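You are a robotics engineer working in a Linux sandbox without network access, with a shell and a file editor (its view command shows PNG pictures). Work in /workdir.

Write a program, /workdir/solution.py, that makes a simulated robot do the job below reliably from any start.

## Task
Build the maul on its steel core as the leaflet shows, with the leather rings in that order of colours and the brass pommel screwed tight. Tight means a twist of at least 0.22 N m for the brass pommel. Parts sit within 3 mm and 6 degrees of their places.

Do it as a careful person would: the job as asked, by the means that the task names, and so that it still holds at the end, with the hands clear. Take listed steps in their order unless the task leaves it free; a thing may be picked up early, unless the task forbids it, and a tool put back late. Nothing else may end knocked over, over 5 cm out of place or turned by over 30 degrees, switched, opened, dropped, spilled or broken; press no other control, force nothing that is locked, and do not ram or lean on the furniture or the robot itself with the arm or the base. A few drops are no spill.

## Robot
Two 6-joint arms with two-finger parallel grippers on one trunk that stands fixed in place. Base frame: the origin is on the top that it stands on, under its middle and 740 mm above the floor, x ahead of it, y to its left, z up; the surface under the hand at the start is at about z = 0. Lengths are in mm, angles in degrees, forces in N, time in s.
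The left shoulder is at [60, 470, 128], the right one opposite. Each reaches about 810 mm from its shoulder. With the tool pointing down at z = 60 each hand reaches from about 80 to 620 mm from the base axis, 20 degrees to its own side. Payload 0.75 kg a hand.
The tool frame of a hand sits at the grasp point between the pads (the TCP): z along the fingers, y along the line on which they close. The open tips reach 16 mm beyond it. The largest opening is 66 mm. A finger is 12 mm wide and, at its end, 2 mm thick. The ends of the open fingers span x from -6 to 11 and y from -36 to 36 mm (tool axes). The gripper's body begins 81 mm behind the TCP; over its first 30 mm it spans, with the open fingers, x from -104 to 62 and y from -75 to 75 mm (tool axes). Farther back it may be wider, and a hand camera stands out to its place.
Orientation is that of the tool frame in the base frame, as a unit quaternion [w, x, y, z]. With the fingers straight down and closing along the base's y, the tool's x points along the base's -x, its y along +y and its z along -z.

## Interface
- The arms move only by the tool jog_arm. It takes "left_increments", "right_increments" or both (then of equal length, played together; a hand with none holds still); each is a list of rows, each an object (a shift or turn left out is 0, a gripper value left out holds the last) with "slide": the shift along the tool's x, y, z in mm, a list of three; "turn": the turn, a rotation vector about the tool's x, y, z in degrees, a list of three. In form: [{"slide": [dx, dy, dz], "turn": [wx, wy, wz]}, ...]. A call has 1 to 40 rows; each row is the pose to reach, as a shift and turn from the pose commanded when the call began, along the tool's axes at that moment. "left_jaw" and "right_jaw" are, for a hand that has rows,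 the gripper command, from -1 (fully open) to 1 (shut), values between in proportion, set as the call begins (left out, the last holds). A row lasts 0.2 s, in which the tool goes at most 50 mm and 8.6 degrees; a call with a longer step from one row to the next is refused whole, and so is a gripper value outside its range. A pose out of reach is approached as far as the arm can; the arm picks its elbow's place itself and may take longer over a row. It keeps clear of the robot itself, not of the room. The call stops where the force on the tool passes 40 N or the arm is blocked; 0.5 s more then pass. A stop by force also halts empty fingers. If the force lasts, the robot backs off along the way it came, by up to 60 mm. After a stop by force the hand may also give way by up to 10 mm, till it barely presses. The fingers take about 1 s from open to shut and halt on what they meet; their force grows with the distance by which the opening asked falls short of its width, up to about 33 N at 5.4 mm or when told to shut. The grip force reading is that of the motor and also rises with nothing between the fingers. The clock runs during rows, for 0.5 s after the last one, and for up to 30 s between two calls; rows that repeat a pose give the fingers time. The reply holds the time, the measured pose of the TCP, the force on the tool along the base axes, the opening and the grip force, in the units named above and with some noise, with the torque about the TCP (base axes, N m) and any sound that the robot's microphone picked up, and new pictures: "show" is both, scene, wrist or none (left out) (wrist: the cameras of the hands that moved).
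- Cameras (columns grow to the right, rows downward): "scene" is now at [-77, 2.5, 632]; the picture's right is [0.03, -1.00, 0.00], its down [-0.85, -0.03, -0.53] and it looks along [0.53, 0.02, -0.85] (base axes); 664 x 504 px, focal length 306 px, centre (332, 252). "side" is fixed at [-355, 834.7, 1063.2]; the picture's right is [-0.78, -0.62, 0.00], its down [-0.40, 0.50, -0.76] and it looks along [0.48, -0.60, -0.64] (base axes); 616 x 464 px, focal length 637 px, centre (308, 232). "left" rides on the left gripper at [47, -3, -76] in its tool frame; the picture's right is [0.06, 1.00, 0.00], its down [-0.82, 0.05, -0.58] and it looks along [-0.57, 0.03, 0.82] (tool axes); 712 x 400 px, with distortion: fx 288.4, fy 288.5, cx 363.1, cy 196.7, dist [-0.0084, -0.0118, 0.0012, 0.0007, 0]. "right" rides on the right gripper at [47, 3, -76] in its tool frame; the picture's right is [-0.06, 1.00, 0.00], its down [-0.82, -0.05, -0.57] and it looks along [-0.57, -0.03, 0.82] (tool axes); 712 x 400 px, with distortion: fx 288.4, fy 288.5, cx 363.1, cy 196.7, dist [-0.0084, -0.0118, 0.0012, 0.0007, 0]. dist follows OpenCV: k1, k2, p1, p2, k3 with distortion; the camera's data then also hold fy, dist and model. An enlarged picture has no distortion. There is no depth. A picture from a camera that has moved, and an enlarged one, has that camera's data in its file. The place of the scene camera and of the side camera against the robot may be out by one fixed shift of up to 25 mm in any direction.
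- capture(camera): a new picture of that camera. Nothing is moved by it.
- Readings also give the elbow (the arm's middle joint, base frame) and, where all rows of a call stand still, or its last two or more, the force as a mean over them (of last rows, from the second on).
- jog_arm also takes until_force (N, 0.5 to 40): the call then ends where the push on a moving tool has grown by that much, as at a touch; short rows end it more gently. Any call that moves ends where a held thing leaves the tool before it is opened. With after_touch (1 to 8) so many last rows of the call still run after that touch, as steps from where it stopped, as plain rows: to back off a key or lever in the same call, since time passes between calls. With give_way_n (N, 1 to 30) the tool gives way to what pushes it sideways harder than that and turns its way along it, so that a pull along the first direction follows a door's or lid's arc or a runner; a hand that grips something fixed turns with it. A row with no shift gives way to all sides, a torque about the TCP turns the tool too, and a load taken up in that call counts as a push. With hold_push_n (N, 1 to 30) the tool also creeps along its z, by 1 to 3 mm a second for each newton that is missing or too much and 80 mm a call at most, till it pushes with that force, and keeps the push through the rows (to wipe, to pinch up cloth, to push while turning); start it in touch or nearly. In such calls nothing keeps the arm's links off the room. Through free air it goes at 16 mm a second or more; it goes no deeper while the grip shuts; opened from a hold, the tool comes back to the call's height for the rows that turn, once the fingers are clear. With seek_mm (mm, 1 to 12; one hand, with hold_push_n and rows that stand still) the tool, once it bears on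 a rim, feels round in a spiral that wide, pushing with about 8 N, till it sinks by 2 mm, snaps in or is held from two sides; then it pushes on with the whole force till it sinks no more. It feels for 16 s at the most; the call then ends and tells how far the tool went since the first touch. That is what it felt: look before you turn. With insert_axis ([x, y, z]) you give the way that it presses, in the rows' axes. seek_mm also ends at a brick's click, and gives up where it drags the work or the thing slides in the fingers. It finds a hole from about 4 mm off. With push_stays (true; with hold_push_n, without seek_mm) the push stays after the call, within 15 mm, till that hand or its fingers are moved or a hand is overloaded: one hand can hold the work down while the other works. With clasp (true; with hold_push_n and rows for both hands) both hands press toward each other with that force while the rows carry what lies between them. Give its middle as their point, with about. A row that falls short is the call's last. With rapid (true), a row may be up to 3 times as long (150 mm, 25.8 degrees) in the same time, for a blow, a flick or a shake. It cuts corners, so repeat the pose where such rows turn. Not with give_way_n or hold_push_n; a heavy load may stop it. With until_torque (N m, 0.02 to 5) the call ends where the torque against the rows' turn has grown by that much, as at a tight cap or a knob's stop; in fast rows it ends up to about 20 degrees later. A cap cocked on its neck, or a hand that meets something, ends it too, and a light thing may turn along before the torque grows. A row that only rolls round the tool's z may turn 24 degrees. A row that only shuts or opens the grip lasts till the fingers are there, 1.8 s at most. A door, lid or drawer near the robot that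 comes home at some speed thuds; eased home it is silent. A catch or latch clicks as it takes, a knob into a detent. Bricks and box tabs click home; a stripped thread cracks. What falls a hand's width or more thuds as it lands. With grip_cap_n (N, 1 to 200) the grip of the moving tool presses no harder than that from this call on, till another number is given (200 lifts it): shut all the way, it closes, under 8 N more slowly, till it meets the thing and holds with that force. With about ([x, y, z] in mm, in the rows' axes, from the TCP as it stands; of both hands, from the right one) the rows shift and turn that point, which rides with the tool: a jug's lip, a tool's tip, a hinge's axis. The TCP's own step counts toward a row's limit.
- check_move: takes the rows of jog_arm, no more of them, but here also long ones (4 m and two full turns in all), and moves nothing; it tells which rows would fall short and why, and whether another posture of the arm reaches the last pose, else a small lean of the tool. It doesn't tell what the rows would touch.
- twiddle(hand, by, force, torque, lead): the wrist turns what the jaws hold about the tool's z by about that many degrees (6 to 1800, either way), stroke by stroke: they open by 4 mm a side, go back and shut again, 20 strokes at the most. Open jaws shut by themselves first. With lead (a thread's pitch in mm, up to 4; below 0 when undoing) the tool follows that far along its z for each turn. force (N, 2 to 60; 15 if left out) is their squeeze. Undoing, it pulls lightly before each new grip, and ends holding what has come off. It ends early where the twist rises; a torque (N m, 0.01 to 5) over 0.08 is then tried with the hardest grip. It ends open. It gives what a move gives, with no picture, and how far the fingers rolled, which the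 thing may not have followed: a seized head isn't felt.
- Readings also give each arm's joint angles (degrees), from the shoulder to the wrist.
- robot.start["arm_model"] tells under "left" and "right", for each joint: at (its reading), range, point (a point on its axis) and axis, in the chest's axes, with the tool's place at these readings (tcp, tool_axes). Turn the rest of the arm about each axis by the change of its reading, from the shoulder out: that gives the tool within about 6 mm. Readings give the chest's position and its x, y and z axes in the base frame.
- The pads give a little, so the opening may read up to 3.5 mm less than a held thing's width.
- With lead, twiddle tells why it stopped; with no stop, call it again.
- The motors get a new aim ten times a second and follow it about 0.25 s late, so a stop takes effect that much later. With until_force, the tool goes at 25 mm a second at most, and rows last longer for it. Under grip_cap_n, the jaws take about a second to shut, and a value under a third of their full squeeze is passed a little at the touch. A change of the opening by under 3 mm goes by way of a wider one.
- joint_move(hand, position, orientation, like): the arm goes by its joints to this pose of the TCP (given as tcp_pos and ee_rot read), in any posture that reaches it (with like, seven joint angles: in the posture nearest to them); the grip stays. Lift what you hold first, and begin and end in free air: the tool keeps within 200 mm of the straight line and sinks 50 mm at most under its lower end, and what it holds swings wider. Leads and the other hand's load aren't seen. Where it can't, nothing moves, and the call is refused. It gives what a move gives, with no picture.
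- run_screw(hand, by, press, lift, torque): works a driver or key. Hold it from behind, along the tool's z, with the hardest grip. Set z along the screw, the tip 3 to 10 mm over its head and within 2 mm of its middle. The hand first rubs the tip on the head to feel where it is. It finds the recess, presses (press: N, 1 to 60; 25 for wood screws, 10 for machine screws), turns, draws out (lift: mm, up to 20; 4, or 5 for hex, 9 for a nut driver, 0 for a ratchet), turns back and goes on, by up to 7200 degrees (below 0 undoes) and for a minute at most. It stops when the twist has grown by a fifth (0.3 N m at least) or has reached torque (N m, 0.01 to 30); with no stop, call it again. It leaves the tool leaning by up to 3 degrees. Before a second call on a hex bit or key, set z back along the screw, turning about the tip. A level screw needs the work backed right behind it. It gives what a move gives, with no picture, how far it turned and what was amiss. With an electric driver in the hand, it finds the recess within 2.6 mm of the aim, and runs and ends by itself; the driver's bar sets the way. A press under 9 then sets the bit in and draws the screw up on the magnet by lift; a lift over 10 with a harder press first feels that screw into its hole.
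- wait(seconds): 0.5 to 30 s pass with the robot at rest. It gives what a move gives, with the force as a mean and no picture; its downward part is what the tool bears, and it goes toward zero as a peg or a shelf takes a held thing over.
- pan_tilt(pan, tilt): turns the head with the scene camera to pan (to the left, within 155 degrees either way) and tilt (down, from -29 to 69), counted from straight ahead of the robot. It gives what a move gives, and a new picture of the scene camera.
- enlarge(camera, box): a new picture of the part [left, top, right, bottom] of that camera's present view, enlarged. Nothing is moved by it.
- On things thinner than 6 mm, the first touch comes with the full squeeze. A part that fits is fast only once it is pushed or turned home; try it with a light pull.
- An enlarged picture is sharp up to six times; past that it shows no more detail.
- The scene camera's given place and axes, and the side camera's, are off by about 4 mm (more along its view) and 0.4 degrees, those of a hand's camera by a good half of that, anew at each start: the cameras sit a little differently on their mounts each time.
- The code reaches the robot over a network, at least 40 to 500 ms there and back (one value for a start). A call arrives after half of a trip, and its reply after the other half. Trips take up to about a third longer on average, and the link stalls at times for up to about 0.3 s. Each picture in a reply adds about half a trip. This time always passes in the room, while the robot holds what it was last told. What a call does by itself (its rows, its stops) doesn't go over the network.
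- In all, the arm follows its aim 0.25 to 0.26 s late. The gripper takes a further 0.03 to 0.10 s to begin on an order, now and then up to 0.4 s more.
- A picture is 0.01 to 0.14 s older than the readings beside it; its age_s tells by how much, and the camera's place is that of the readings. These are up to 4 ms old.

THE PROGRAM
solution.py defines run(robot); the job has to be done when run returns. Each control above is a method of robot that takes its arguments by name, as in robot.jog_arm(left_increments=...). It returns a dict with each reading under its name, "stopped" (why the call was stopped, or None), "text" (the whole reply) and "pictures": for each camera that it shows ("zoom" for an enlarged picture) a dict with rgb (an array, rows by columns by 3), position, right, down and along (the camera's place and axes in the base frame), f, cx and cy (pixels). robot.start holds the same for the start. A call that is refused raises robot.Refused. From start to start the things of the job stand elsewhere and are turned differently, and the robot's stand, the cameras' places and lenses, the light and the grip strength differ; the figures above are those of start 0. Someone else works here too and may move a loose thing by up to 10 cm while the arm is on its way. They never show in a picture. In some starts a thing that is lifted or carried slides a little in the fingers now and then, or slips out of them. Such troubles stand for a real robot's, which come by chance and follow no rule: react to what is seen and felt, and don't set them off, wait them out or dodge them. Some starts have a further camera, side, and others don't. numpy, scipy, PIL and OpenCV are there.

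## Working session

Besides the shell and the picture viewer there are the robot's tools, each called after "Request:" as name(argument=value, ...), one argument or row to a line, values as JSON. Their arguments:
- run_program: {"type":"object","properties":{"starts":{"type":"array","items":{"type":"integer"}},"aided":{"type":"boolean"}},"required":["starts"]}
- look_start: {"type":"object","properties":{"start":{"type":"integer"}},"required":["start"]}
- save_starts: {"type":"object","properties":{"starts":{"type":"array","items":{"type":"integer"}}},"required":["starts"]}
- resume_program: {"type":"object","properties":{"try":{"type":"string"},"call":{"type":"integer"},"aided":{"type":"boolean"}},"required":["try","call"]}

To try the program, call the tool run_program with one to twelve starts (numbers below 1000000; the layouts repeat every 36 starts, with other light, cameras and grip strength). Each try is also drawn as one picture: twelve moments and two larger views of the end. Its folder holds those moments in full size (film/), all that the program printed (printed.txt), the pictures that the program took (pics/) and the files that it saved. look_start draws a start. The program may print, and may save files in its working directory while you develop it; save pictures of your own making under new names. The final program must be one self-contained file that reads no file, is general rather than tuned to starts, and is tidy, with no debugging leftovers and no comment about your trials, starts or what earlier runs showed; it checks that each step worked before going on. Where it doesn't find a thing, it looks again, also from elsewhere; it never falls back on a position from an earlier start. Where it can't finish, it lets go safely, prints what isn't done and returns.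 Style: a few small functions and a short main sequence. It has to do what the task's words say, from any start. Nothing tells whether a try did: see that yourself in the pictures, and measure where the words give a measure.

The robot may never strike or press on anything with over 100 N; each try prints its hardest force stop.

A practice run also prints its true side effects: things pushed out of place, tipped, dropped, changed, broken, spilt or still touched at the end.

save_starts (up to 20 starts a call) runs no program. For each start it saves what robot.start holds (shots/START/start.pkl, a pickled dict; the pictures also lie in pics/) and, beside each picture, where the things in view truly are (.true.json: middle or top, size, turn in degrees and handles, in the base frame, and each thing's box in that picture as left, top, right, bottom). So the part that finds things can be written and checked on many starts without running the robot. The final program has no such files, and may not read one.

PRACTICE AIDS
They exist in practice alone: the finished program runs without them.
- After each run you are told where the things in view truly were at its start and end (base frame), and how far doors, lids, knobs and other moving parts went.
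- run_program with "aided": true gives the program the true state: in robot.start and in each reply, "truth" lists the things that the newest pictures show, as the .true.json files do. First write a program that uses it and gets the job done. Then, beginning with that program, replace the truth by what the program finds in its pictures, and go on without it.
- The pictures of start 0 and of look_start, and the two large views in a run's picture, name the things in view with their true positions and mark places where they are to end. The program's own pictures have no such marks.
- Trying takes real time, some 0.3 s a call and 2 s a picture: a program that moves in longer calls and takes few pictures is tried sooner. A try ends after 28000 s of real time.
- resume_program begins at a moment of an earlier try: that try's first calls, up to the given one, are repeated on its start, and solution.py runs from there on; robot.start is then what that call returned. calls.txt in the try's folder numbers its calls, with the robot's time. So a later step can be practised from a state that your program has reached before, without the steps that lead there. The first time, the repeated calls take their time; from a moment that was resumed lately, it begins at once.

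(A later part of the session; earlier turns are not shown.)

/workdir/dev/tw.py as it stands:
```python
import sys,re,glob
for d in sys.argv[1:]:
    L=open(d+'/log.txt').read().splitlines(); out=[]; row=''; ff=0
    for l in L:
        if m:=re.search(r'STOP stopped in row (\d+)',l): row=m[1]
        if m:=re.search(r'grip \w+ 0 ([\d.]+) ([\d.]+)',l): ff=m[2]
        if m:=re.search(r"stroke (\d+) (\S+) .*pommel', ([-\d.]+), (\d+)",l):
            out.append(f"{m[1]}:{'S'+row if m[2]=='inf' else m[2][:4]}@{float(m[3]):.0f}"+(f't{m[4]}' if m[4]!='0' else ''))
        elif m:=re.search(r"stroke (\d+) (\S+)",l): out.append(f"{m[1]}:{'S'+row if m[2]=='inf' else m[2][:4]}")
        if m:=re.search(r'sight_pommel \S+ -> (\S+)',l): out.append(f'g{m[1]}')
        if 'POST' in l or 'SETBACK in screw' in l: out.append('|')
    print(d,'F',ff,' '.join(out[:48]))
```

Request:
run_program(
  starts=[7,17,15,2,19,8,10,11,14,16,41,39],
  aided=true,
)

```text
start 7: the program ran to its end; ended at 659 s after 396 calls; force stops 6, the hardest at 43 N; side effects: maul ferrule is still touched; maul pommel is still touched; picture: runs/038_start7/film.png
truly, at the start (base frame, mm): maul head middle [170.0, 77.0, 40.0], turned -175.0 degrees; brass guard middle [435.0, -187.0, 14.0], turned -77.0 degrees; leather grip ring middle [430.0, -14.0, 16.0], turned -22.0 degrees; leather grip ring middle [259.0, 162.0, 21.0], turned 66.0 degrees; leather grip ring middle [219.0, -293.0, 21.0], turned 40.0 degrees; leather grip ring middle [236.0, 227.0, 21.0], turned 119.0 degrees; leather grip ring middle [368.0, -277.0, 21.0], turned 71.0 degrees; leather grip ring middle [279.0, -71.0, 21.0], turned -107.0 degrees; ferrule middle [408.0, 71.0, 17.0], turned 111.0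 degrees; brass pommel middle [416.0, -94.0, 23.0], turned -84.0 degrees; polishing cloth middle [304.0, 483.0, 15.0], its own corners [[346.0, 429.0, 1.0], [384.0, 554.0, 1.0], [378.0, 555.0, 1.0], [205.0, 511.0, 1.0]], 36% lying open; maul core middle [310.0, 5.0, 122.0], turned -90.0 degrees; leaflet middle [557.0, 293.0, 133.0], turned -91.0 degrees; maul kit board middle [310.0, 5.0, 12.0], turned -90.0 degrees; polishing cloth middle [331.0, -499.0, 15.0], its own corners [[406.0, -494.0, 1.0], [331.0, -450.0, 8.0], [192.0, -444.0, 1.0], [358.0, -573.0, 1.0]], 32% lying open
truly, at the end (base frame, mm): maul head middle [407.0, -46.0, 64.0], turned -122.0 degrees; brass guard middle [417.0, -54.0, 104.0], turned -60.0 degrees; leather grip ring middle [443.0, -70.0, 200.0], turned 1.0 degrees; leather grip ring middle [426.0, -59.0, 135.0], turned 65.0 degrees; leather grip ring middle [430.0, -61.0, 151.0], turned -152.0 degrees; leather grip ring middle [434.0, -65.0, 167.0], turned -100.0 degrees; leather grip ring middle [439.0, -67.0, 184.0], turned -109.0 degrees; leather grip ring middle [421.0, -56.0, 119.0], turned -103.0 degrees; ferrule middle [446.0, -72.0, 213.0], turned 100.0 degrees; brass pommel middle [453.0, -77.0, 236.0], turned -86.0 degrees; maul core middle [422.0, -57.0, 124.0], turned -88.0 degrees; maul kit board middle [396.0, -39.0, 12.0], turned -87.0 degrees; polishing cloth middle [304.0, 483.0, 15.0], its own corners [[346.0, 429.0, 1.0], [384.0, 554.0, 1.0], [378.0, 555.0, 1.0], [205.0, 511.0, 1.0]], 36% lying open; leaflet middle [583.0, 289.0, 133.0], turned -86.0 degrees
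Setback: the brass guard is not where it was.
Setback: the right hand is held up.
Setback: the right hand is held up.
Setback: the right hand is held up.
Not done: the hands cannot get clear.

start 17: the program ran to its end; ended at 1267 s after 606 calls; force stops 0; side effects: none; picture: runs/038_start17/film.png
truly, at the start (base frame, mm): maul head middle [469.0, 340.0, 40.0], turned 161.0 degrees; brass guard middle [189.0, -4.0, 15.0], turned 121.0 degrees; leather grip ring middle [432.0, -187.0, 15.0], turned -63.0 degrees; leather grip ring middle [393.0, 79.0, 21.0], turned -145.0 degrees; leather grip ring middle [211.0, -147.0, 21.0], turned 175.0 degrees; leather grip ring middle [309.0, 364.0, 16.0], turned 173.0 degrees; leather grip ring middle [292.0, 132.0, 21.0], turned 10.0 degrees; leather grip ring middle [182.0, 148.0, 9.0], turned 86.0 degrees; ferrule middle [218.0, 359.0, 15.0], turned 84.0 degrees; brass pommel middle [325.0, -34.0, 23.0], turned -179.0 degrees; maul core middle [310.0, 55.0, 122.0], turned -90.0 degrees; maul kit board middle [310.0, 55.0, 12.0], turned -90.0 degrees; leaflet middle [588.0, 382.0, 133.0], turned -88.0 degrees; polishing cloth middle [305.0, 533.0, 15.0], its own corners [[346.0, 479.0, 1.0], [384.0, 604.0, 1.0], [378.0, 605.0, 1.0], [206.0, 561.0, 1.0]], 36% lying open
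truly, at the end (base frame, mm): maul head middle [310.0, 55.0, 59.0], turned 80.0 degrees; brass guard middle [310.0, 55.0, 101.0], turned 41.0 degrees; leather grip ring middle [310.0, 54.0, 116.0], turned -12.0 degrees; leather grip ring middle [310.0, 54.0, 133.0], turned -112.0 degrees; leather grip ring middle [309.0, 54.0, 150.0], turned -170.0 degrees; leather grip ring middle [310.0, 54.0, 167.0], turned 21.0 degrees; leather grip ring middle [309.0, 54.0, 184.0], turned 81.0 degrees; leather grip ring middle [310.0, 54.0, 201.0], turned 13.0 degrees; ferrule middle [310.0, 54.0, 215.0], turned -83.0 degrees; brass pommel middle [310.0, 55.0, 231.0], turned 103.0 degrees; polishing cloth middle [305.0, 533.0, 15.0], its own corners [[346.0, 479.0, 1.0], [384.0, 604.0, 1.0], [378.0, 605.0, 1.0], [206.0, 561.0, 1.0]], 36% lying open; polishing cloth middle [331.0, -449.0, 15.0], its own corners [[405.0, -444.0, 1.0], [331.0, -400.0, 8.0], [192.0, -394.0, 1.0], [358.0, -523.0, 1.0]], 32% lying open; maul core middle [310.0, 55.0, 122.0], turned -92.0 degrees; leaflet middle [588.0, 382.0, 133.0], turned -88.0 degrees; maul kit board middle [310.0, 55.0, 12.0], turned -90.0 degrees
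Setback: the brass guard slipped out of the fingers.
The maul is built.

start 15: the program ran to its end; ended at 1107 s after 549 calls; force stops 0; side effects: none; picture: runs/038_start15/film.png
truly, at the start (base frame, mm): maul head middle [183.0, 300.0, 26.0], turned 88.0 degrees; brass guard middle [370.0, -99.0, 19.0], turned -116.0 degrees; leather grip ring middle [438.0, -56.0, 21.0], turned 143.0 degrees; leather grip ring middle [313.0, -180.0, 21.0], turned -49.0 degrees; leather grip ring middle [261.0, -112.0, 21.0], turned 0.0 degrees; leather grip ring middle [315.0, 315.0, 16.0], turned -147.0 degrees; leather grip ring middle [452.0, -209.0, 21.0], turned 87.0 degrees; leather grip ring middle [469.0, 178.0, 21.0], turned 19.0 degrees; ferrule middle [299.0, 35.0, 17.0], turned -114.0 degrees; brass pommel middle [425.0, 12.0, 23.0], turned 130.0 degrees; maul core middle [360.0, 5.0, 122.0], turned -90.0 degrees; maul kit board middle [360.0, 5.0, 12.0], turned -90.0 degrees; leaflet middle [628.0, 257.0, 133.0], turned -88.0 degrees; polishing cloth middle [354.0, 483.0, 15.0], its own corners [[396.0, 429.0, 1.0], [434.0, 554.0, 1.0], [428.0, 555.0, 1.0], [255.0, 512.0, 1.0]], 36% lying open
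truly, at the end (base frame, mm): maul head middle [360.0, 5.0, 59.0], turned 179.0 degrees; brass guard middle [360.0, 5.0, 101.0], turned -88.0 degrees; leather grip ring middle [360.0, 5.0, 116.0], turned 151.0 degrees; leather grip ring middle [360.0, 5.0, 133.0], turned 163.0 degrees; leather grip ring middle [360.0, 5.0, 150.0], turned 11.0 degrees; leather grip ring middle [360.0, 5.0, 167.0], turned 88.0 degrees; leather grip ring middle [360.0, 5.0, 184.0], turned 89.0 degrees; leather grip ring middle [360.0, 5.0, 201.0], turned 13.0 degrees; ferrule middle [360.0, 5.0, 215.0], turned -131.0 degrees; brass pommel middle [360.0, 5.0, 231.0], turned 144.0 degrees; polishing cloth middle [354.0, 483.0, 15.0], its own corners [[396.0, 429.0, 1.0], [434.0, 554.0, 1.0], [428.0, 555.0, 1.0], [255.0, 512.0, 1.0]], 36% lying open; polishing cloth middle [381.0, -499.0, 15.0], its own corners [[456.0, -494.0, 1.0], [381.0, -450.0, 8.0], [242.0, -444.0, 1.0], [408.0, -573.0, 1.0]], 32% lying open; maul core middle [360.0, 5.0, 122.0], turned -92.0 degrees; leaflet middle [628.0, 257.0, 133.0], turned -88.0 degrees; maul kit board middle [360.0, 5.0, 12.0], turned -90.0 degrees
The maul is built.

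start 2: the program ran to its end; ended at 1207 s after 578 calls; force stops 0; side effects: none; picture: runs/038_start2/film.png
truly, at the start (base frame, mm): maul head middle [333.0, 216.0, 47.0], turned 139.0 degrees; brass guard middle [171.0, -137.0, 7.0], turned -177.0 degrees; leather grip ring middle [156.0, -64.0, 9.0], turned -45.0 degrees; leather grip ring middle [429.0, 238.0, 16.0], turned 90.0 degrees; leather grip ring middle [339.0, 28.0, 21.0], turned -117.0 degrees; leather grip ring middle [401.0, 118.0, 21.0], turned 137.0 degrees; leather grip ring middle [230.0, 65.0, 21.0], turned 151.0 degrees; leather grip ring middle [168.0, 21.0, 9.0], turned 74.0 degrees; ferrule middle [424.0, 32.0, 15.0], turned -2.0 degrees; brass pommel middle [237.0, -367.0, 11.0], turned 54.0 degrees; maul core middle [310.0, -45.0, 122.0], turned -90.0 degrees; maul kit board middle [310.0, -45.0, 12.0], turned -90.0 degrees; leaflet middle [564.0, 273.0, 133.0], turned -90.0 degrees; polishing cloth middle [305.0, 433.0, 15.0], its own corners [[346.0, 379.0, 1.0], [384.0, 504.0, 1.0], [378.0, 505.0, 1.0], [205.0, 461.0, 1.0]], 36% lying open
truly, at the end (base frame, mm): maul head middle [310.0, -45.0, 59.0], turned -89.0 degrees; brass guard middle [310.0, -44.0, 101.0], turned 52.0 degrees; leather grip ring middle [310.0, -45.0, 201.0], turned -13.0 degrees; leather grip ring middle [310.0, -45.0, 133.0], turned 52.0 degrees; leather grip ring middle [310.0, -45.0, 150.0], turned -100.0 degrees; leather grip ring middle [310.0, -45.0, 167.0], turned 141.0 degrees; leather grip ring middle [310.0, -45.0, 184.0], turned 156.0 degrees; leather grip ring middle [310.0, -44.0, 116.0], turned 151.0 degrees; ferrule middle [310.0, -45.0, 215.0], turned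 -66.0 degrees; brass pommel middle [310.0, -45.0, 231.0], turned 156.0 degrees; polishing cloth middle [305.0, 433.0, 15.0], its own corners [[346.0, 379.0, 1.0], [384.0, 504.0, 1.0], [378.0, 505.0, 1.0], [205.0, 461.0, 1.0]], 36% lying open; polishing cloth middle [331.0, -549.0, 15.0], its own corners [[406.0, -544.0, 1.0], [331.0, -500.0, 8.0], [192.0, -494.0, 1.0], [358.0, -623.0, 1.0]], 32% lying open; leaflet middle [564.0, 273.0, 133.0], turned -90.0 degrees; maul core middle [310.0, -45.0, 122.0], turned -92.0 degrees; maul kit board middle [310.0, -45.0, 12.0], turned -90.0 degrees
The maul is built.

start 19: the program ran to its end; ended at 1086 s after 563 calls; force stops 0; side effects: none; picture: runs/038_start19/film.png
truly, at the start (base frame, mm): maul head middle [303.0, 301.0, 26.0], turned 176.0 degrees; brass guard middle [430.0, -101.0, 15.0], turned 16.0 degrees; leather grip ring middle [412.0, 13.0, 21.0], turned -56.0 degrees; leather grip ring middle [401.0, 95.0, 21.0], turned -85.0 degrees; leather grip ring middle [336.0, -105.0, 21.0], turned 156.0 degrees; leather grip ring middle [163.0, -1.0, 9.0], turned -133.0 degrees; leather grip ring middle [334.0, -314.0, 21.0], turned 10.0 degrees; leather grip ring middle [444.0, 155.0, 9.0], turned -15.0 degrees; ferrule middle [349.0, 149.0, 17.0], turned -171.0 degrees; brass pommel middle [239.0, 23.0, 23.0], turned 29.0 degrees; maul core middle [310.0, -45.0, 122.0], turned -90.0 degrees; maul kit board middle [310.0, -45.0, 12.0], turned -90.0 degrees; leaflet middle [581.0, 262.0, 133.0], turned -89.0 degrees; polishing cloth middle [305.0, 433.0, 15.0], its own corners [[346.0, 379.0, 1.0], [384.0, 504.0, 1.0], [378.0, 505.0, 1.0], [205.0, 461.0, 1.0]], 36% lying open
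truly, at the end (base frame, mm): maul head middle [310.0, -45.0, 59.0], turned -27.0 degrees; brass guard middle [311.0, -45.0, 101.0], turned 58.0 degrees; leather grip ring middle [310.0, -45.0, 116.0], turned -64.0 degrees; leather grip ring middle [310.0, -45.0, 133.0], turned -70.0 degrees; leather grip ring middle [310.0, -45.0, 150.0], turned 74.0 degrees; leather grip ring middle [310.0, -45.0, 167.0], turned -142.0 degrees; leather grip ring middle [310.0, -45.0, 184.0], turned -114.0 degrees; leather grip ring middle [310.0, -45.0, 201.0], turned -65.0 degrees; ferrule middle [310.0, -45.0, 215.0], turned -66.0 degrees; brass pommel middle [310.0, -45.0, 231.0], turned 15.0 degrees; polishing cloth middle [304.0, 433.0, 14.0], its own corners [[346.0, 379.0, 1.0], [382.0, 507.0, 1.0], [375.0, 508.0, 2.0], [205.0, 461.0, 1.0]], 36% lying open; polishing cloth middle [331.0, -549.0, 15.0], its own corners [[406.0, -544.0, 1.0], [331.0, -500.0, 8.0], [192.0, -494.0, 1.0], [358.0, -623.0, 1.0]], 32% lying open; maul core middle [310.0, -45.0, 122.0], turned -92.0 degrees; leaflet middle [581.0, 262.0, 133.0], turned -89.0 degrees; maul kit board middle [310.0, -45.0, 12.0], turned -90.0 degrees
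The maul is built.

start 8: the program ran to its end; ended at 1316 s after 666 calls; force stops 0; side effects: none; picture: runs/038_start8/film.png
truly, at the start (base frame, mm): maul head middle [386.0, 263.0, 47.0], turned 47.0 degrees; brass guard middle [210.0, -72.0, 7.0], turned 105.0 degrees; leather grip ring middle [350.0, -78.0, 21.0], turned 119.0 degrees; leather grip ring middle [479.0, -81.0, 16.0], turned -36.0 degrees; leather grip ring middle [210.0, -185.0, 9.0], turned -115.0 degrees; leather grip ring middle [461.0, 199.0, 21.0], turned 76.0 degrees; leather grip ring middle [275.0, -77.0, 21.0], turned 50.0 degrees; leather grip ring middle [341.0, 180.0, 21.0], turned -168.0 degrees; ferrule middle [245.0, 110.0, 14.0], turned -119.0 degrees; brass pommel middle [359.0, -159.0, 23.0], turned 142.0 degrees; maul core middle [360.0, 5.0, 122.0], turned -90.0 degrees; maul kit board middle [360.0, 5.0, 12.0], turned -90.0 degrees; leaflet middle [597.0, 352.0, 133.0], turned -88.0 degrees; polishing cloth middle [354.0, 483.0, 15.0], its own corners [[396.0, 429.0, 1.0], [434.0, 554.0, 1.0], [428.0, 555.0, 1.0], [255.0, 512.0, 1.0]], 36% lying open
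truly, at the end (base frame, mm): maul head middle [360.0, 5.0, 59.0], turned -4.0 degrees; brass guard middle [360.0, 5.0, 101.0], turned 139.0 degrees; leather grip ring middle [360.0, 5.0, 116.0], turned 144.0 degrees; leather grip ring middle [359.0, 5.0, 133.0], turned 8.0 degrees; leather grip ring middle [359.0, 5.0, 150.0], turned 15.0 degrees; leather grip ring middle [360.0, 5.0, 167.0], turned 5.0 degrees; leather grip ring middle [359.0, 5.0, 184.0], turned 47.0 degrees; leather grip ring middle [359.0, 5.0, 201.0], turned -25.0 degrees; ferrule middle [359.0, 5.0, 215.0], turned -26.0 degrees; brass pommel middle [360.0, 5.0, 231.0], turned -3.0 degrees; polishing cloth middle [354.0, 483.0, 15.0], its own corners [[396.0, 429.0, 1.0], [434.0, 554.0, 1.0], [428.0, 555.0, 1.0], [255.0, 512.0, 1.0]], 36% lying open; leaflet middle [597.0, 352.0, 133.0], turned -88.0 degrees; polishing cloth middle [381.0, -499.0, 15.0], its own corners [[456.0, -494.0, 1.0], [381.0, -450.0, 8.0], [242.0, -444.0, 1.0], [408.0, -573.0, 1.0]], 32% lying open; maul core middle [360.0, 5.0, 122.0], turned -92.0 degrees; maul kit board middle [360.0, 5.0, 12.0], turned -90.0 degrees
Setback: the brass guard slipped out of the fingers.
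The maul is built.

start 10: the program ran to its end; ended at 1104 s after 587 calls; force stops 0; side effects: none; picture: runs/038_start10/film.png
truly, at the start (base frame, mm): maul head middle [269.0, 42.0, 47.0], turned 46.0 degrees; brass guard middle [266.0, -285.0, 19.0], turned 18.0 degrees; leather grip ring middle [224.0, -174.0, 9.0], turned -92.0 degrees; leather grip ring middle [481.0, 211.0, 15.0], turned 72.0 degrees; leather grip ring middle [324.0, -356.0, 15.0], turned -110.0 degrees; leather grip ring middle [302.0, 264.0, 16.0], turned 32.0 degrees; leather grip ring middle [490.0, -193.0, 9.0], turned 41.0 degrees; leather grip ring middle [290.0, -147.0, 21.0], turned -168.0 degrees; ferrule middle [214.0, 208.0, 5.0], turned -20.0 degrees; brass pommel middle [368.0, -237.0, 23.0], turned -117.0 degrees; maul core middle [360.0, -45.0, 122.0], turned -90.0 degrees; maul kit board middle [360.0, -45.0, 12.0], turned -90.0 degrees; polishing cloth middle [381.0, -549.0, 15.0], its own corners [[456.0, -544.0, 1.0], [381.0, -500.0, 8.0], [242.0, -494.0, 1.0], [408.0, -623.0, 1.0]], 32% lying open; leaflet middle [628.0, 254.0, 133.0], turned -88.0 degrees
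truly, at the end (base frame, mm): maul head middle [360.0, -45.0, 59.0], turned 27.0 degrees; brass guard middle [360.0, -45.0, 101.0], turned -177.0 degrees; leather grip ring middle [360.0, -45.0, 116.0], turned 121.0 degrees; leather grip ring middle [360.0, -45.0, 133.0], turned 22.0 degrees; leather grip ring middle [360.0, -45.0, 150.0], turned 53.0 degrees; leather grip ring middle [360.0, -45.0, 167.0], turned -130.0 degrees; leather grip ring middle [360.0, -45.0, 184.0], turned 70.0 degrees; leather grip ring middle [360.0, -45.0, 201.0], turned -165.0 degrees; ferrule middle [360.0, -45.0, 215.0], turned 116.0 degrees; brass pommel middle [360.0, -45.0, 231.0], turned 37.0 degrees; polishing cloth middle [355.0, 433.0, 15.0], its own corners [[396.0, 379.0, 1.0], [434.0, 504.0, 1.0], [428.0, 505.0, 1.0], [255.0, 462.0, 1.0]], 36% lying open; polishing cloth middle [381.0, -549.0, 15.0], its own corners [[456.0, -544.0, 1.0], [381.0, -500.0, 8.0], [242.0, -494.0, 1.0], [408.0, -623.0, 1.0]], 32% lying open; maul core middle [360.0, -45.0, 122.0], turned -92.0 degrees; leaflet middle [628.0, 254.0, 133.0], turned -88.0 degrees; maul kit board middle [360.0, -45.0, 12.0], turned -90.0 degrees
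The maul is built.

start 11: the program ran to its end; ended at 1082 s after 554 calls; force stops 0; side effects: none; picture: runs/038_start11/film.png
truly, at the start (base frame, mm): maul head middle [225.0, 127.0, 47.0], turned -3.0 degrees; brass guard middle [410.0, -321.0, 19.0], turned 125.0 degrees; leather grip ring middle [270.0, -103.0, 21.0], turned -3.0 degrees; leather grip ring middle [446.0, -122.0, 9.0], turned -1.0 degrees; leather grip ring middle [404.0, -200.0, 21.0], turned 177.0 degrees; leather grip ring middle [343.0, -151.0, 21.0], turned 45.0 degrees; leather grip ring middle [160.0, -197.0, 9.0], turned -102.0 degrees; leather grip ring middle [172.0, -97.0, 9.0], turned 103.0 degrees; ferrule middle [325.0, 312.0, 5.0], turned -57.0 degrees; brass pommel middle [402.0, 29.0, 23.0], turned -41.0 degrees; maul core middle [310.0, -45.0, 122.0], turned -90.0 degrees; maul kit board middle [310.0, -45.0, 12.0], turned -90.0 degrees; leaflet middle [575.0, 272.0, 133.0], turned -89.0 degrees; polishing cloth middle [305.0, 433.0, 15.0], its own corners [[346.0, 379.0, 1.0], [384.0, 504.0, 1.0], [378.0, 505.0, 1.0], [205.0, 461.0, 1.0]], 36% lying open
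truly, at the end (base frame, mm): maul head middle [310.0, -44.0, 59.0], turned -22.0 degrees; brass guard middle [310.0, -45.0, 101.0], turned 4.0 degrees; leather grip ring middle [310.0, -44.0, 201.0], turned 16.0 degrees; leather grip ring middle [310.0, -44.0, 133.0], turned 19.0 degrees; leather grip ring middle [310.0, -44.0, 150.0], turned -162.0 degrees; leather grip ring middle [310.0, -44.0, 167.0], turned 54.0 degrees; leather grip ring middle [310.0, -44.0, 184.0], turned 92.0 degrees; leather grip ring middle [310.0, -45.0, 116.0], turned -15.0 degrees; ferrule middle [310.0, -44.0, 215.0], turned 113.0 degrees; brass pommel middle [310.0, -45.0, 231.0], turned -102.0 degrees; polishing cloth middle [305.0, 433.0, 15.0], its own corners [[346.0, 379.0, 1.0], [384.0, 504.0, 1.0], [378.0, 505.0, 1.0], [205.0, 461.0, 1.0]], 36% lying open; polishing cloth middle [331.0, -549.0, 15.0], its own corners [[406.0, -544.0, 1.0], [331.0, -500.0, 8.0], [192.0, -494.0, 1.0], [358.0, -623.0, 1.0]], 32% lying open; maul core middle [310.0, -45.0, 122.0], turned -92.0 degrees; leaflet middle [575.0, 272.0, 133.0], turned -89.0 degrees; maul kit board middle [310.0, -45.0, 12.0], turned -90.0 degrees
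Setback: the leather ring is not where it was.
The maul is built.

start 14: the program ran to its end; ended at 1003 s after 535 calls; force stops 0; side effects: none; picture: runs/038_start14/film.png
truly, at the start (base frame, mm): maul head middle [389.0, 122.0, 47.0], turned -2.0 degrees; brass guard middle [420.0, -234.0, 19.0], turned 142.0 degrees; leather grip ring middle [334.0, -241.0, 21.0], turned -141.0 degrees; leather grip ring middle [453.0, 85.0, 21.0], turned 89.0 degrees; leather grip ring middle [289.0, -180.0, 21.0], turned -42.0 degrees; leather grip ring middle [509.0, 83.0, 9.0], turned 79.0 degrees; leather grip ring middle [386.0, -163.0, 21.0], turned 12.0 degrees; leather grip ring middle [349.0, 212.0, 21.0], turned 90.0 degrees; ferrule middle [421.0, 347.0, 17.0], turned -88.0 degrees; brass pommel middle [467.0, -25.0, 23.0], turned -165.0 degrees; maul core middle [360.0, 55.0, 122.0], turned -90.0 degrees; maul kit board middle [360.0, 55.0, 12.0], turned -90.0 degrees; polishing cloth middle [381.0, -449.0, 15.0], its own corners [[455.0, -444.0, 1.0], [381.0, -400.0, 8.0], [242.0, -394.0, 1.0], [408.0, -523.0, 1.0]], 32% lying open; leaflet middle [615.0, 388.0, 133.0], turned -96.0 degrees
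truly, at the end (base frame, mm): maul head middle [359.0, 55.0, 59.0], turned -32.0 degrees; brass guard middle [360.0, 55.0, 101.0], turned 45.0 degrees; leather grip ring middle [360.0, 55.0, 116.0], turned 67.0 degrees; leather grip ring middle [359.0, 55.0, 133.0], turned 114.0 degrees; leather grip ring middle [359.0, 55.0, 150.0], turned -26.0 degrees; leather grip ring middle [359.0, 55.0, 167.0], turned 59.0 degrees; leather grip ring middle [359.0, 54.0, 184.0], turned -90.0 degrees; leather grip ring middle [359.0, 54.0, 201.0], turned -126.0 degrees; ferrule middle [359.0, 54.0, 215.0], turned 89.0 degrees; brass pommel middle [360.0, 55.0, 231.0], turned 145.0 degrees; polishing cloth middle [355.0, 533.0, 15.0], its own corners [[396.0, 479.0, 1.0], [434.0, 604.0, 1.0], [428.0, 605.0, 1.0], [256.0, 561.0, 1.0]], 36% lying open; polishing cloth middle [381.0, -449.0, 15.0], its own corners [[455.0, -444.0, 1.0], [381.0, -400.0, 8.0], [242.0, -394.0, 1.0], [408.0, -523.0, 1.0]], 32% lying open; leaflet middle [615.0, 388.0, 133.0], turned -96.0 degrees; maul core middle [360.0, 55.0, 122.0], turned -92.0 degrees; maul kit board middle [360.0, 55.0, 12.0], turned -90.0 degrees
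The maul is built.

start 16: the program ran to its end; ended at 1022 s after 565 calls; force stops 0; side effects: none; picture: runs/038_start16/film.png
truly, at the start (base frame, mm): maul head middle [376.0, 307.0, 47.0], turned -179.0 degrees; brass guard middle [481.0, -33.0, 15.0], turned -137.0 degrees; leather grip ring middle [437.0, 64.0, 21.0], turned 46.0 degrees; leather grip ring middle [371.0, -23.0, 21.0], turned 27.0 degrees; leather grip ring middle [242.0, 182.0, 17.0], turned -111.0 degrees; leather grip ring middle [469.0, 140.0, 21.0], turned 172.0 degrees; leather grip ring middle [378.0, 112.0, 21.0], turned 51.0 degrees; leather grip ring middle [217.0, 283.0, 9.0], turned 175.0 degrees; ferrule middle [398.0, -89.0, 17.0], turned 45.0 degrees; brass pommel middle [461.0, -143.0, 23.0], turned -105.0 degrees; maul core middle [360.0, 55.0, 122.0], turned -90.0 degrees; maul kit board middle [360.0, 55.0, 12.0], turned -90.0 degrees; polishing cloth middle [354.0, 533.0, 15.0], its own corners [[396.0, 479.0, 1.0], [434.0, 604.0, 1.0], [428.0, 605.0, 1.0], [255.0, 562.0, 1.0]], 36% lying open; leaflet middle [620.0, 426.0, 133.0], turned -91.0 degrees
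truly, at the end (base frame, mm): maul head middle [360.0, 55.0, 59.0], turned 176.0 degrees; brass guard middle [360.0, 55.0, 101.0], turned -113.0 degrees; leather grip ring middle [359.0, 55.0, 201.0], turned 91.0 degrees; leather grip ring middle [360.0, 55.0, 133.0], turned -37.0 degrees; leather grip ring middle [359.0, 55.0, 150.0], turned -5.0 degrees; leather grip ring middle [359.0, 55.0, 167.0], turned 139.0 degrees; leather grip ring middle [359.0, 55.0, 184.0], turned 85.0 degrees; leather grip ring middle [360.0, 55.0, 116.0], turned -61.0 degrees; ferrule middle [360.0, 55.0, 215.0], turned 109.0 degrees; brass pommel middle [360.0, 55.0, 231.0], turned 147.0 degrees; polishing cloth middle [354.0, 533.0, 15.0], its own corners [[396.0, 479.0, 1.0], [434.0, 604.0, 1.0], [428.0, 605.0, 1.0], [255.0, 562.0, 1.0]], 36% lying open; polishing cloth middle [381.0, -449.0, 15.0], its own corners [[456.0, -444.0, 1.0], [381.0, -400.0, 8.0], [242.0, -394.0, 1.0], [408.0, -523.0, 1.0]], 32% lying open; maul core middle [360.0, 55.0, 122.0], turned -92.0 degrees; leaflet middle [620.0, 426.0, 133.0], turned -91.0 degrees; maul kit board middle [360.0, 55.0, 12.0], turned -90.0 degrees
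The maul is built.

start 41: the program ran to its end; ended at 747 s after 420 calls; force stops 0; side effects: none; picture: runs/038_start41/film.png
truly, at the start (base frame, mm): maul head middle [192.0, 41.0, 27.0], turned -97.0 degrees; brass guard middle [245.0, -336.0, 17.0], turned -58.0 degrees; leather grip ring middle [407.0, 31.0, 21.0], turned 24.0 degrees; leather grip ring middle [223.0, -186.0, 9.0], turned 53.0 degrees; leather grip ring middle [422.0, -151.0, 21.0], turned 178.0 degrees; leather grip ring middle [291.0, -140.0, 21.0], turned -167.0 degrees; leather grip ring middle [480.0, -249.0, 16.0], turned -140.0 degrees; leather grip ring middle [434.0, -90.0, 21.0], turned 46.0 degrees; ferrule middle [429.0, 261.0, 14.0], turned 31.0 degrees; brass pommel middle [366.0, -206.0, 23.0], turned -90.0 degrees; maul core middle [360.0, -45.0, 122.0], turned -90.0 degrees; maul kit board middle [360.0, -45.0, 12.0], turned -90.0 degrees; leaflet middle [595.0, 190.0, 133.0], turned -93.0 degrees; polishing cloth middle [355.0, 433.0, 15.0], its own corners [[396.0, 379.0, 1.0], [434.0, 504.0, 1.0], [428.0, 505.0, 1.0], [255.0, 462.0, 1.0]], 36% lying open
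truly, at the end (base frame, mm): maul head middle [360.0, -44.0, 59.0], turned 134.0 degrees; brass guard middle [360.0, -44.0, 101.0], turned 170.0 degrees; leather grip ring middle [359.0, -45.0, 201.0], turned 2.0 degrees; leather grip ring middle [360.0, -45.0, 133.0], turned -99.0 degrees; leather grip ring middle [360.0, -45.0, 150.0], turned -169.0 degrees; leather grip ring middle [360.0, -45.0, 167.0], turned -158.0 degrees; leather grip ring middle [360.0, -45.0, 184.0], turned -98.0 degrees; leather grip ring middle [360.0, -45.0, 116.0], turned 50.0 degrees; ferrule middle [359.0, -45.0, 215.0], turned -124.0 degrees; brass pommel middle [359.0, -40.0, 241.0], turned -124.0 degrees; polishing cloth middle [355.0, 433.0, 15.0], its own corners [[396.0, 379.0, 1.0], [434.0, 504.0, 1.0], [428.0, 505.0, 1.0], [255.0, 462.0, 1.0]], 36% lying open; leaflet middle [595.0, 190.0, 133.0], turned -93.0 degrees; polishing cloth middle [381.0, -549.0, 15.0], its own corners [[456.0, -544.0, 1.0], [381.0, -500.0, 8.0], [242.0, -494.0, 1.0], [408.0, -623.0, 1.0]], 32% lying open; maul core middle [360.0, -45.0, 122.0], turned -90.0 degrees; maul kit board middle [360.0, -45.0, 12.0], turned -90.0 degrees
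Setback: the leather ring is not where it was.
Setback: the pommel does not show on the core.
Setback: the pommel does not show on the core.
Not done: the pommel is not screwed tight.

start 39: the program ran to its end; ended at 1087 s after 585 calls; force stops 0; side effects: none; picture: runs/038_start39/film.png
truly, at the start (base frame, mm): maul head middle [345.0, 162.0, 47.0], turned 45.0 degrees; brass guard middle [254.0, -188.0, 19.0], turned 121.0 degrees; leather grip ring middle [228.0, -259.0, 9.0], turned -119.0 degrees; leather grip ring middle [492.0, 27.0, 9.0], turned -17.0 degrees; leather grip ring middle [281.0, -29.0, 21.0], turned 68.0 degrees; leather grip ring middle [428.0, 97.0, 21.0], turned -132.0 degrees; leather grip ring middle [507.0, -119.0, 9.0], turned 115.0 degrees; leather grip ring middle [298.0, 89.0, 21.0], turned 147.0 degrees; ferrule middle [283.0, 253.0, 17.0], turned -126.0 degrees; brass pommel middle [215.0, -59.0, 11.0], turned 9.0 degrees; maul core middle [360.0, 5.0, 122.0], turned -90.0 degrees; maul kit board middle [360.0, 5.0, 12.0], turned -90.0 degrees; leaflet middle [612.0, 288.0, 133.0], turned -92.0 degrees; polishing cloth middle [354.0, 483.0, 15.0], its own corners [[396.0, 429.0, 1.0], [434.0, 554.0, 1.0], [428.0, 555.0, 1.0], [255.0, 512.0, 1.0]], 36% lying open; polishing cloth middle [381.0, -499.0, 15.0], its own corners [[456.0, -494.0, 1.0], [381.0, -450.0, 8.0], [242.0, -444.0, 1.0], [408.0, -573.0, 1.0]], 32% lying open
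truly, at the end (base frame, mm): maul head middle [360.0, 5.0, 59.0], turned 165.0 degrees; brass guard middle [360.0, 5.0, 101.0], turned -85.0 degrees; leather grip ring middle [360.0, 5.0, 116.0], turned 107.0 degrees; leather grip ring middle [360.0, 5.0, 133.0], turned -66.0 degrees; leather grip ring middle [360.0, 5.0, 150.0], turned 68.0 degrees; leather grip ring middle [360.0, 5.0, 167.0], turned -130.0 degrees; leather grip ring middle [361.0, 5.0, 184.0], turned 126.0 degrees; leather grip ring middle [361.0, 5.0, 201.0], turned 162.0 degrees; ferrule middle [360.0, 5.0, 215.0], turned 59.0 degrees; brass pommel middle [360.0, 5.0, 231.0], turned -39.0 degrees; polishing cloth middle [354.0, 483.0, 15.0], its own corners [[396.0, 429.0, 1.0], [434.0, 554.0, 1.0], [428.0, 555.0, 1.0], [255.0, 512.0, 1.0]], 36% lying open; polishing cloth middle [381.0, -499.0, 15.0], its own corners [[456.0, -494.0, 1.0], [381.0, -450.0, 8.0], [242.0, -444.0, 1.0], [408.0, -573.0, 1.0]], 32% lying open; leaflet middle [612.0, 288.0, 133.0], turned -92.0 degrees; maul core middle [360.0, 5.0, 122.0], turned -92.0 degrees; maul kit board middle [360.0, 5.0, 12.0], turned -90.0 degrees
Setback: the head is not where it was.
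The maul is built.
```

```bash
cd /workdir && awk '/===== 9/{f=1} f' runs/038_start7/log.txt | cut -c1-260 | head -70; echo; awk '/===== 9/{f=1} f' runs/038_start41/log.txt | cut -c1-260 | head -70
```

```text
 357  593.7   plan_grasp ===== 9 brass pommel right [ 40.  24. 104.  39.  27. -61.] lean 35
 359  598.0      d130 sight_part<pick right brass pommel 0.68 exp [415.7 -95.5  23.2] off [-0.3 -2.1 -1. ] 3.0 true [416. -94.  23.] tilt 0 core tilt 0 0.3s
 359  598.0   learn_sag right [ 39.  18. 104.  33.  32. -55.] [-1.4 -0.6  0.1  3.7  0.1  1.5]
 361  600.6   settle right True [ 0.1  2.1 -1.9] 0.3
 362  600.6      d131 sight_part<pick right brass pommel 0.58 exp [415.7 -95.5  23.2] off [0.2 0.3 0.6] 2.5 true [416. -94.  23.] tilt 0 core tilt 0 0.2s
 362  600.6   learn_sag right [ 39.  20. 104.  36.  30. -58.] [-1.4 -0.6  0.2  3.6 -0.1  1.4]
 367  606.6   settle right True [-0.7 -1.4  0.4] 0.2
 368  607.6   grip right 0 35.9 32.9
 370  609.0      d132 sight_part<check_load right brass pommel 0.59 exp [ 409.7 -107.7   59.9] off [-0.2  0.4  0.2] 2.5 true [ 410. -106.   61.] tilt 1 core tilt 0 0.3s
 370  609.0   check_load [13.   0.7 16. ] [-34.8  -0.8 -45.5]
 370  609.0   pick ok
 373  615.0   settle right True [ 1.5 -1.2  0.3] 0.9
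 375  617.6      d133 find_tip<sight_over_core left tip 0.62 exp [309.9   4.7 231. ] off [0.2 1.  0. ] 1.8  core tilt 0 0.5s
 375  617.6      d134 sight_over_core<g left brass pommel 0.71 exp [308.4   5.7 268.2] off [-3.1 -6.   3.7] 2.1 true [305.   0. 272.] tilt 2 core tilt 0 0.3s
 377  623.5      d135 find_tip<sight_over_core left tip 0.62 exp [309.9   4.7 231. ] off [ 2.7 -2.5  0.6] 0.3  core tilt 0 0.5s
 377  623.5      d136 sight_over_core<g left brass pommel 0.62 exp [308.5   4.8 269.2] off [-1.1 -7.9  4. ] 2.4 true [305.   0. 272.] tilt 2 core tilt 0 0.4s
 377  623.5   sight_over_core [16.2  1.1 10.2] [-32.9  -0.5 -46.9] now [305.1  -0.8 271.4]
 380  628.4   settle right True [-0.5 -0.2 -0.4] 0.4
 381  628.4      d137 find_tip<sight_over_core left tip 0.58 exp [309.9   4.7 231. ] off [ 0.6 -0.6  0.6] 1.0  core tilt 0 0.6s
 381  628.4      d138 sight_over_core<g left brass pommel 0.60 exp [310.3   4.9 253.2] off [ 3.5 -3.2  1.5] 0.5 true [311.   6. 254.] tilt 0 core tilt 0 0.4s
 383  634.8      d139 find_tip<sight_over_core left tip 0.58 exp [309.9   4.7 231. ] off [ 0.2  1.2 -0.1] 1.8  core tilt 0 0.4s
 383  634.8      d140 sight_over_core<g left brass pommel 0.68 exp [310.4   4.7 250.4] off [ 0.5 -1.5  1.1] 0.2 true [311.   5. 251.] tilt 0 core tilt 0 0.3s
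 383  634.8   sight_over_core [15.2  0.3  8.8] [-32.5  -0.6 -47.2] now [311.2   4.2 251.9]
 386  639.4   settle right True [0.1 0.1 0.6] 0.4
 388  641.2      d141 sight_pommel<g left tip 0.59 exp [309.9   4.7 215. ] off [ 0.5  2.  -0.3] 0.5  core tilt 1 0.6s
 388  641.2      d142 sight_pommel<g left tip 0.64 exp [310.4   6.7 214.7] off [0.3 1.7 0.1] 0.7  core tilt 1 0.4s
 388  641.2      d143 sight_pommel<g left brass pommel 0.61 exp [310.8   8.9 239. ] off [-0.2 -1.8 -0.1] 0.1 true [311.   9. 239.] tilt 1 core tilt 1 0.3s
 388  641.2   sight_pommel 8 -> 7.5
 388  641.2   enter True (0, 0) [ 1.3  3.2 -2.7] [ 5.8 11.4 13.6]
 389  645.2   thread [ 0.2  0.4 11.9] [ -4.4 -15.7   0.5]
 390  648.5    STOP stopped in row 13 (right hand): the force on the tool passed its limit at 40 N (the readings are from after the stop); the commanded pose is now the m ['right']
 391  650.1    STOP stopped in row 5 (right hand): the force on the tool passed its limit at 40 N (the readings are from after the stop); the commanded pose is now the me ['right']
 391  650.1   SETBACK in travel the right hand is held up
 391  650.1   SETBACK in stand_back the right hand is held up
 393  653.9    STOP stopped in row 4 (right hand): the force on the tool passed its limit at 41 N (the readings are from after the stop); the commanded pose is now the me ['right']
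 394  655.5    STOP stopped in row 6 (right hand): the force on the tool passed its limit at 40 N (the readings are from after the stop); the commanded pose is now the me ['right']
 394  655.5   SETBACK in travel the right hand is held up
 394  655.5   SETBACK in stand_back the right hand is held up
 395  656.8    STOP stopped in row 4 (right hand): the force on the tool passed its limit at 43 N (the readings are from after the stop); the commanded pose is now the me ['right']
 396  658.5    STOP stopped in row 6 (right hand): the force on the tool passed its limit at 40 N (the readings are from after the stop); the commanded pose is now the me ['right']
 396  658.5   SETBACK in travel the right hand is held up
 396  658.5   SETBACK in stand_back the right hand is held up
 396  658.5 END real 1325 cpu 104

 358  637.9   plan_grasp ===== 9 brass pommel right [ 41.   8. 124.  -1.  23.   2.] lean 25
 360  642.5      d126 sight_part<pick right brass pommel 0.70 exp [ 367.4 -205.1   23.2] off [ 0.7  0.1 -0.3] 0.8 true [ 366. -206.   23.] tilt 0 core tilt 0 0.2s
 360  642.5   learn_sag right [ 41.   0. 123.  -1.  32.   2.] [ 2.   1.  -0.6 -4.6 -1.  -2.2]
 362  645.6   settle right True [ 2.6 -0.3 -3.1] 0.4
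 363  645.6      d127 sight_part<pick right brass pommel 0.65 exp [ 367.4 -205.1   23.2] off [ 0.4 -0.4 -0.4] 1.2 true [ 366. -206.   23.] tilt 0 core tilt 0 0.2s
 363  645.6   learn_sag right [ 41.   4. 124.  -0.  26.   1.] [ 2.   0.9 -0.6 -4.4 -0.9 -2.1]
 366  649.9   settle right True [ 0.4 -0.5 -0.1] 1.1
 367  651.2   grip right 0 36.5 24.2
 369  652.7      d128 sight_part<check_load right brass pommel 0.62 exp [ 360.  -212.9   63. ] off [-0.3 -0.  -0.6] 0.4 true [ 358. -214.   63.] tilt 1 core tilt 0 0.3s
 369  652.7   check_load [ 9.7 -0.5 19.7] [-22.9   0.2 -52.5]
 369  652.7   pick ok
 372  659.7   settle right True [ 0.  -1.9  0.6] 1.3
 374  662.2      d129 find_tip<sight_over_core left tip 0.62 exp [360.6 -43.9 231. ] off [-1.5 -6.   1.6] 0.8  core tilt 0 0.4s
 374  662.2      d130 sight_over_core<g left brass pommel 0.64 exp [360.7 -42.  267.2] off [-0.3 -6.2 -0. ] 0.7 true [361. -41. 265.] tilt 2 core tilt 0 0.3s
 376  668.3      d131 find_tip<sight_over_core left tip 0.64 exp [360.6 -43.9 231. ] off [ 7.7 -6.9  2.4] 3.5  core tilt 0 0.6s
 376  668.3      d132 sight_over_core<g left brass pommel 0.57 exp [360.3 -42.1 266.2] off [ 9.6 -5.4  0.3] 1.0 true [361. -41. 264.] tilt 2 core tilt 0 0.3s
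 376  668.3   sight_over_core [ 8.7 -0.5 22.6] [-23.3   0.4 -52.3] now [361.7 -40.3 263.2]
 381  676.5   settle right False [ 0.8  2.  -7.9] 3.4
 383  678.0      d133 find_tip<sight_over_core left tip 0.54 exp [360.6 -43.9 231. ] off [ 6.8 -6.6  2.2] 0.6  core tilt 0 0.5s
 383  678.0      d134 sight_over_core<g left brass pommel 0.57 exp [359.6 -45.7 261.7] off [ 8.1 -6.8  3.4] 0.5 true [359. -46. 262.] tilt 4 core tilt 0 0.4s
 385  684.2      d135 find_tip<sight_over_core left tip 0.62 exp [360.6 -43.9 231. ] off [-1.4 -6.   1.7] 0.8  core tilt 0 0.4s
 385  684.2      d136 sight_over_core<g left brass pommel 0.66 exp [360.1 -45.2 263.7] off [-1.6 -7.8  2.4] 1.1 true [359. -46. 264.] tilt 3 core tilt 0 0.3s
 385  684.2   sight_over_core [ 9.  -0.2 23.9] [-23.7   0.6 -52.2] now [359.8 -44.9 261.8]
 390  692.3   settle right False [ 1.   0.5 -0.6] 0.9
 392  694.4      d137 sight_pommel<g left tip 0.43 exp [360.6 -43.9 215. ] off [-1.2 -4.5  2. ] 2.4  core tilt 0 0.5s
 392  694.4      d138 sight_pommel<g left tip 0.55 exp [359.3 -48.4 217. ] off [-0.2 -0.5  0.8] 2.7  core tilt 0 0.3s
 392  694.4      d139 sight_pommel<g left brass pommel 0.37 exp [359.5 -46.9 241.9] off [-0.6 -1.9 -0.2] 1.8 true [359. -45. 241.] tilt 1 core tilt 0 0.3s
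 392  694.4   sight_pommel 8 -> 7.4
 392  694.4   enter True (0, 0) [-1.   1.  -3.8] [1.  2.6 5.5]
 393  698.6   thread [-1.4  0.   7.4] [-11.  -21.8 -13.5]
 394  699.9   grip right 54.2 54.5 0.1
 397  708.3   stand_back ok
 398  708.3      d140 shows_stacked<<genexpr> scene brass pommel 0.44 exp [360.6 -43.9 238.2] off [ 2.5  3.9 -0.2] 0.2 true [359. -40. 241.] tilt 15 core tilt 0 0.2s
 398  708.3   check_stack True 10 core tilt 0
 400  712.0      d141 sight_part<reach_round_pommel right brass pommel 0.43 exp [360.6 -43.9 238.2] off [2.8 7.4 0.1] 7.5 true [359. -40. 241.] tilt 15 core tilt 0 0.3s
 400  712.0      d142 sight_part<reach_round_pommel right brass pommel 0.48 exp [360.6 -43.9 238.2] off [-0.3  6.9  0.8] 13.4 true [359. -40. 241.] tilt 15 core tilt 0 0.3s
 400  712.0   learn_sag right [54. -2. 90.  2. 48.  1.] [ 1.   0.3  0.2 -3.1 -0.7 -0.8]
 403  717.2   settle right True [ 0.3  0.3 -0.5] 0.1
 405  718.1      d143 sight_pommel<g right tip 0.40 exp [360.6 -43.9 215. ] off [ 0.4 -9.2  1.4] 1.1  core tilt 0 0.6s
 405  718.1      d144 sight_pommel<g right tip 0.53 exp [360.9 -53.2 216.4] off [-0. -0. -0.] 0.2  core tilt 0 0.4s
 405  718.1      d145 sight_pommel<g right brass pommel 0.32 exp [361.3 -53.5 239.6] off [0.5 4.5 1.6] 3.2 true [359. -40. 241.] tilt 15 core tilt 0 0.3s
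 405  718.1   sight_pommel 7 -> 9.3
 405  718.1   learn_sag right [56.  5. 93. -0. 37. -0.] [ 1.9  1.4 -0.6 -3.6 -1.7 -1.5]
 407  721.9      d146 sight_pommel<g right tip 0.44 exp [360.6 -43.9 215. ] off [-6.1 -3.  -2.6] 1.9  core tilt 0 0.5s
 407  721.9      d147 sight_pommel<g right tip 0.58 exp [354.5 -46.9 212.4] off [ 0.1 -0.  -0.1] 0.1  core tilt 0 0.3s
 407  721.9      d148 sight_pommel<g right brass pommel 0.30 exp [355.3 -46.4 237.8] off [1.  3.7 0.8] 1.5 true [359. -40. 241.] tilt 15 core tilt 0 0.2s
 407  721.9   SETBACK in sight_pommel the pommel does not show on the core
 407  721.9   SETBACK in screw_down the pommel does not show on the core
 407  721.9   SETBACK in screw_down the pommel does not show on the core
 408  724.2   grip right 54.2 54.0 0.0
 410  730.5   stand_back ok
 412  733.7      d149 sight_part<reach_round_pommel right brass pommel 0.62 exp [360.6 -43.9 238.2] off [-1.1  6.6  2.4] 13.1 true [359. -40. 241.] tilt 15 core tilt 0 0.3s
 412  733.7   learn_sag right [54. -1. 90.  1. 47.  0.] [ 1.   0.9  0.1 -2.8 -1.2 -0.5]
 415  738.5   settle right True [ 0.7 -0.5 -0. ] 0.2
 417  739.4      d150 sight_pommel<g right tip 0.42 exp [360.6 -43.9 215. ] off [ 1.4 -7.  -2. ] 1.6  core tilt 0 0.5s
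 417  739.4      d151 sight_pommel<g right tip 0.55 exp [362.  -50.9 213. ] off [ 0.1  0.1 -0.1] 0.1  core tilt 0 0.4s
 417  739.4      d152 sight_pommel<g right brass pommel 0.28 exp [362.6 -51.2 236.1] off [0.1 3.5 2.2] 2.1 true [359. -40. 241.] tilt 15 core tilt 0 0.2s
 417  739.4   SETBACK in sight_pommel the pommel does not show on the core
 417  739.4   SETBACK in screw_down the pommel does not show on the core
 417  739.4   SETBACK in screw_down the pommel does not show on the core
 418  741.8   grip right 54.2 54.0 0.0
 420  746.7   stand_back ok
 420  746.7 END real 1399 cpu 107
```

```bash
cd /workdir && python3 dev/tw.py runs/038_start*
```

```text
runs/038_start10 F 24.1 g6.5 g7.2 g7.0 g7.2 g5.0 g2.6 g0.1 36:0.24@-35 36:0.23@-71 36:0.3@-108 36:0.31@-143 36:0.28@-180 g-1.1 36:0.32@145 36:0.26@109 36:0.29@73 36:S10@44 20:0.64@37 g-1.3 20:0.64@37 g-1.2 | 16:0.63@37 16:0.48@37
runs/038_start11 F 23.4 g7.5 g7.2 g6.9 g7.5 g5.1 g2.9 g0.7 36:0.25@-74 36:0.21@-108 36:0.23@-140 36:0.2@-174 36:0.24@150 g0.0 36:0.26@114 36:0.27@79 36:0.25@43 36:0.27@8 36:0.24@-28 g-0.7 36:0.34@-64 36:S9@-93 20:0.76@-100 20:0.72@-100 g0.1 | 16:0.77@-102 16:0.64@-102
runs/038_start14 F 32.2 g7.5 g7.4 g7.3 g7.1 g5.1 g2.8 g0.8 36:0.31@94 36:0.34@58 36:0.29@23 36:0.37@-13 36:0.31@-48 g-0.5 36:0.16@-84 36:0.29@-118 36:0.41@-154 36:0.53@179 36:S6@164 g-0.3 20:S3@163 20:S4@158 g-0.6 | 16:0.97@145 16:0.82@145
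runs/038_start15 F 32.8 g8.3 g6.9 g7.1 g7.3 g5.1 g3.1 g0.8 36:0.25@143 36:0.23@107 36:0.23@71 36:0.23@35 36:0.25@0 g0.3 36:0.3@-37 36:0.27@-73 36:0.26@-109 36:0.25@-145 36:0.43@180 g-0.2 36:S4@170 20:0.81@152 20:S5@152 g-0.4 | 16:0.83@144 16:0.78@144
runs/038_start16 F 27.4 g7.3 g7.2 g7.2 g7.0 g5.1 g3.1 g0.7 36:0.28@170 36:0.24@135 36:0.29@100 36:0.23@65 36:0.3@31 g-0.0 36:0.28@-3 36:0.27@-37 36:0.26@-72 36:0.25@-106 36:0.29@-142 g-0.2 36:0.41@-177 36:S5@169 20:S8@150 20:S7@149 g-0.2 | 16:0.75@147 16:0.73@147
runs/038_start17 F 33.2 g8.5 g7.3 g7.5 g7.3 g4.9 g3.3 g0.6 36:0.28@103 36:0.34@67 36:0.27@31 36:0.32@-5 36:0.32@-40 g0.1 36:0.36@-77 36:0.33@-112 36:0.27@-149 36:0.27@175 36:0.35@140 g-0.5 36:S11@105 20:0.69@103 20:0.61@103 g-0.8 | 16:0.67@103 16:0.66@103
runs/038_start19 F 29.0 g9.3 g6.6 g7.0 g7.2 g7.0 g4.7 g2.7 g1.0 36:0.24@-65 36:0.27@-100 36:0.3@-135 36:0.25@-170 g0.6 36:0.3@154 36:0.29@118 36:0.33@83 36:0.51@47 20:0.45@43 g-0.2 36:S4@32 20:0.71@18 20:S4@19 g-0.5 | 16:0.75@16 16:0.7@15
runs/038_start2 F 32.9 g6.1 g6.9 g7.0 g7.2 g4.9 g2.4 36:0.35@-89 g0.8 36:0.32@-125 36:0.31@-160 36:0.33@165 36:0.29@129 36:0.29@94 g-0.1 36:0.3@58 36:0.33@23 36:0.31@-12 36:0.31@-47 36:0.33@-82 g-1.1 36:0.35@-117 36:0.42@-152 36:0.6@-174 20:0.25@-176 36:S4@176 g-0.4 20:S3@172 20:S3@169 g-0.9 | 16:0.83@158 16:1.0@156
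runs/038_start39 F 32.5 g7.4 g7.6 g7.3 g7.1 g5.2 g3.3 g0.3 36:0.26@-112 36:0.24@-149 36:0.27@175 36:0.23@139 36:0.24@103 g0.3 36:0.21@67 36:0.24@31 36:0.45@-5 20:0.31@-12 36:0.84@-37 g-0.4 20:0.9@-38 20:0.79@-38 g-0.5 | 16:0.71@-39 16:0.82@-39
runs/038_start41 F 24.2 g7.4 g9.3 | | | |
runs/038_start7 F 32.9 g7.5
runs/038_start8 F 33.0 g11.1 g9.1 g11.1 g9.5 g9.5 g7.4 g7.4 g7.1 g7.1 g4.9 g3.4 g0.8 36:0.31@-87 36:0.29@-122 36:0.24@-151 36:0.26@175 36:0.27@140 g-0.2 36:0.3@104 36:0.28@68 36:0.39@33 36:0.65@-2 20:0.65@-3 g-0.7 20:0.64@-3 g-0.6 | 16:0.71@-3 16:0.6@-3
```

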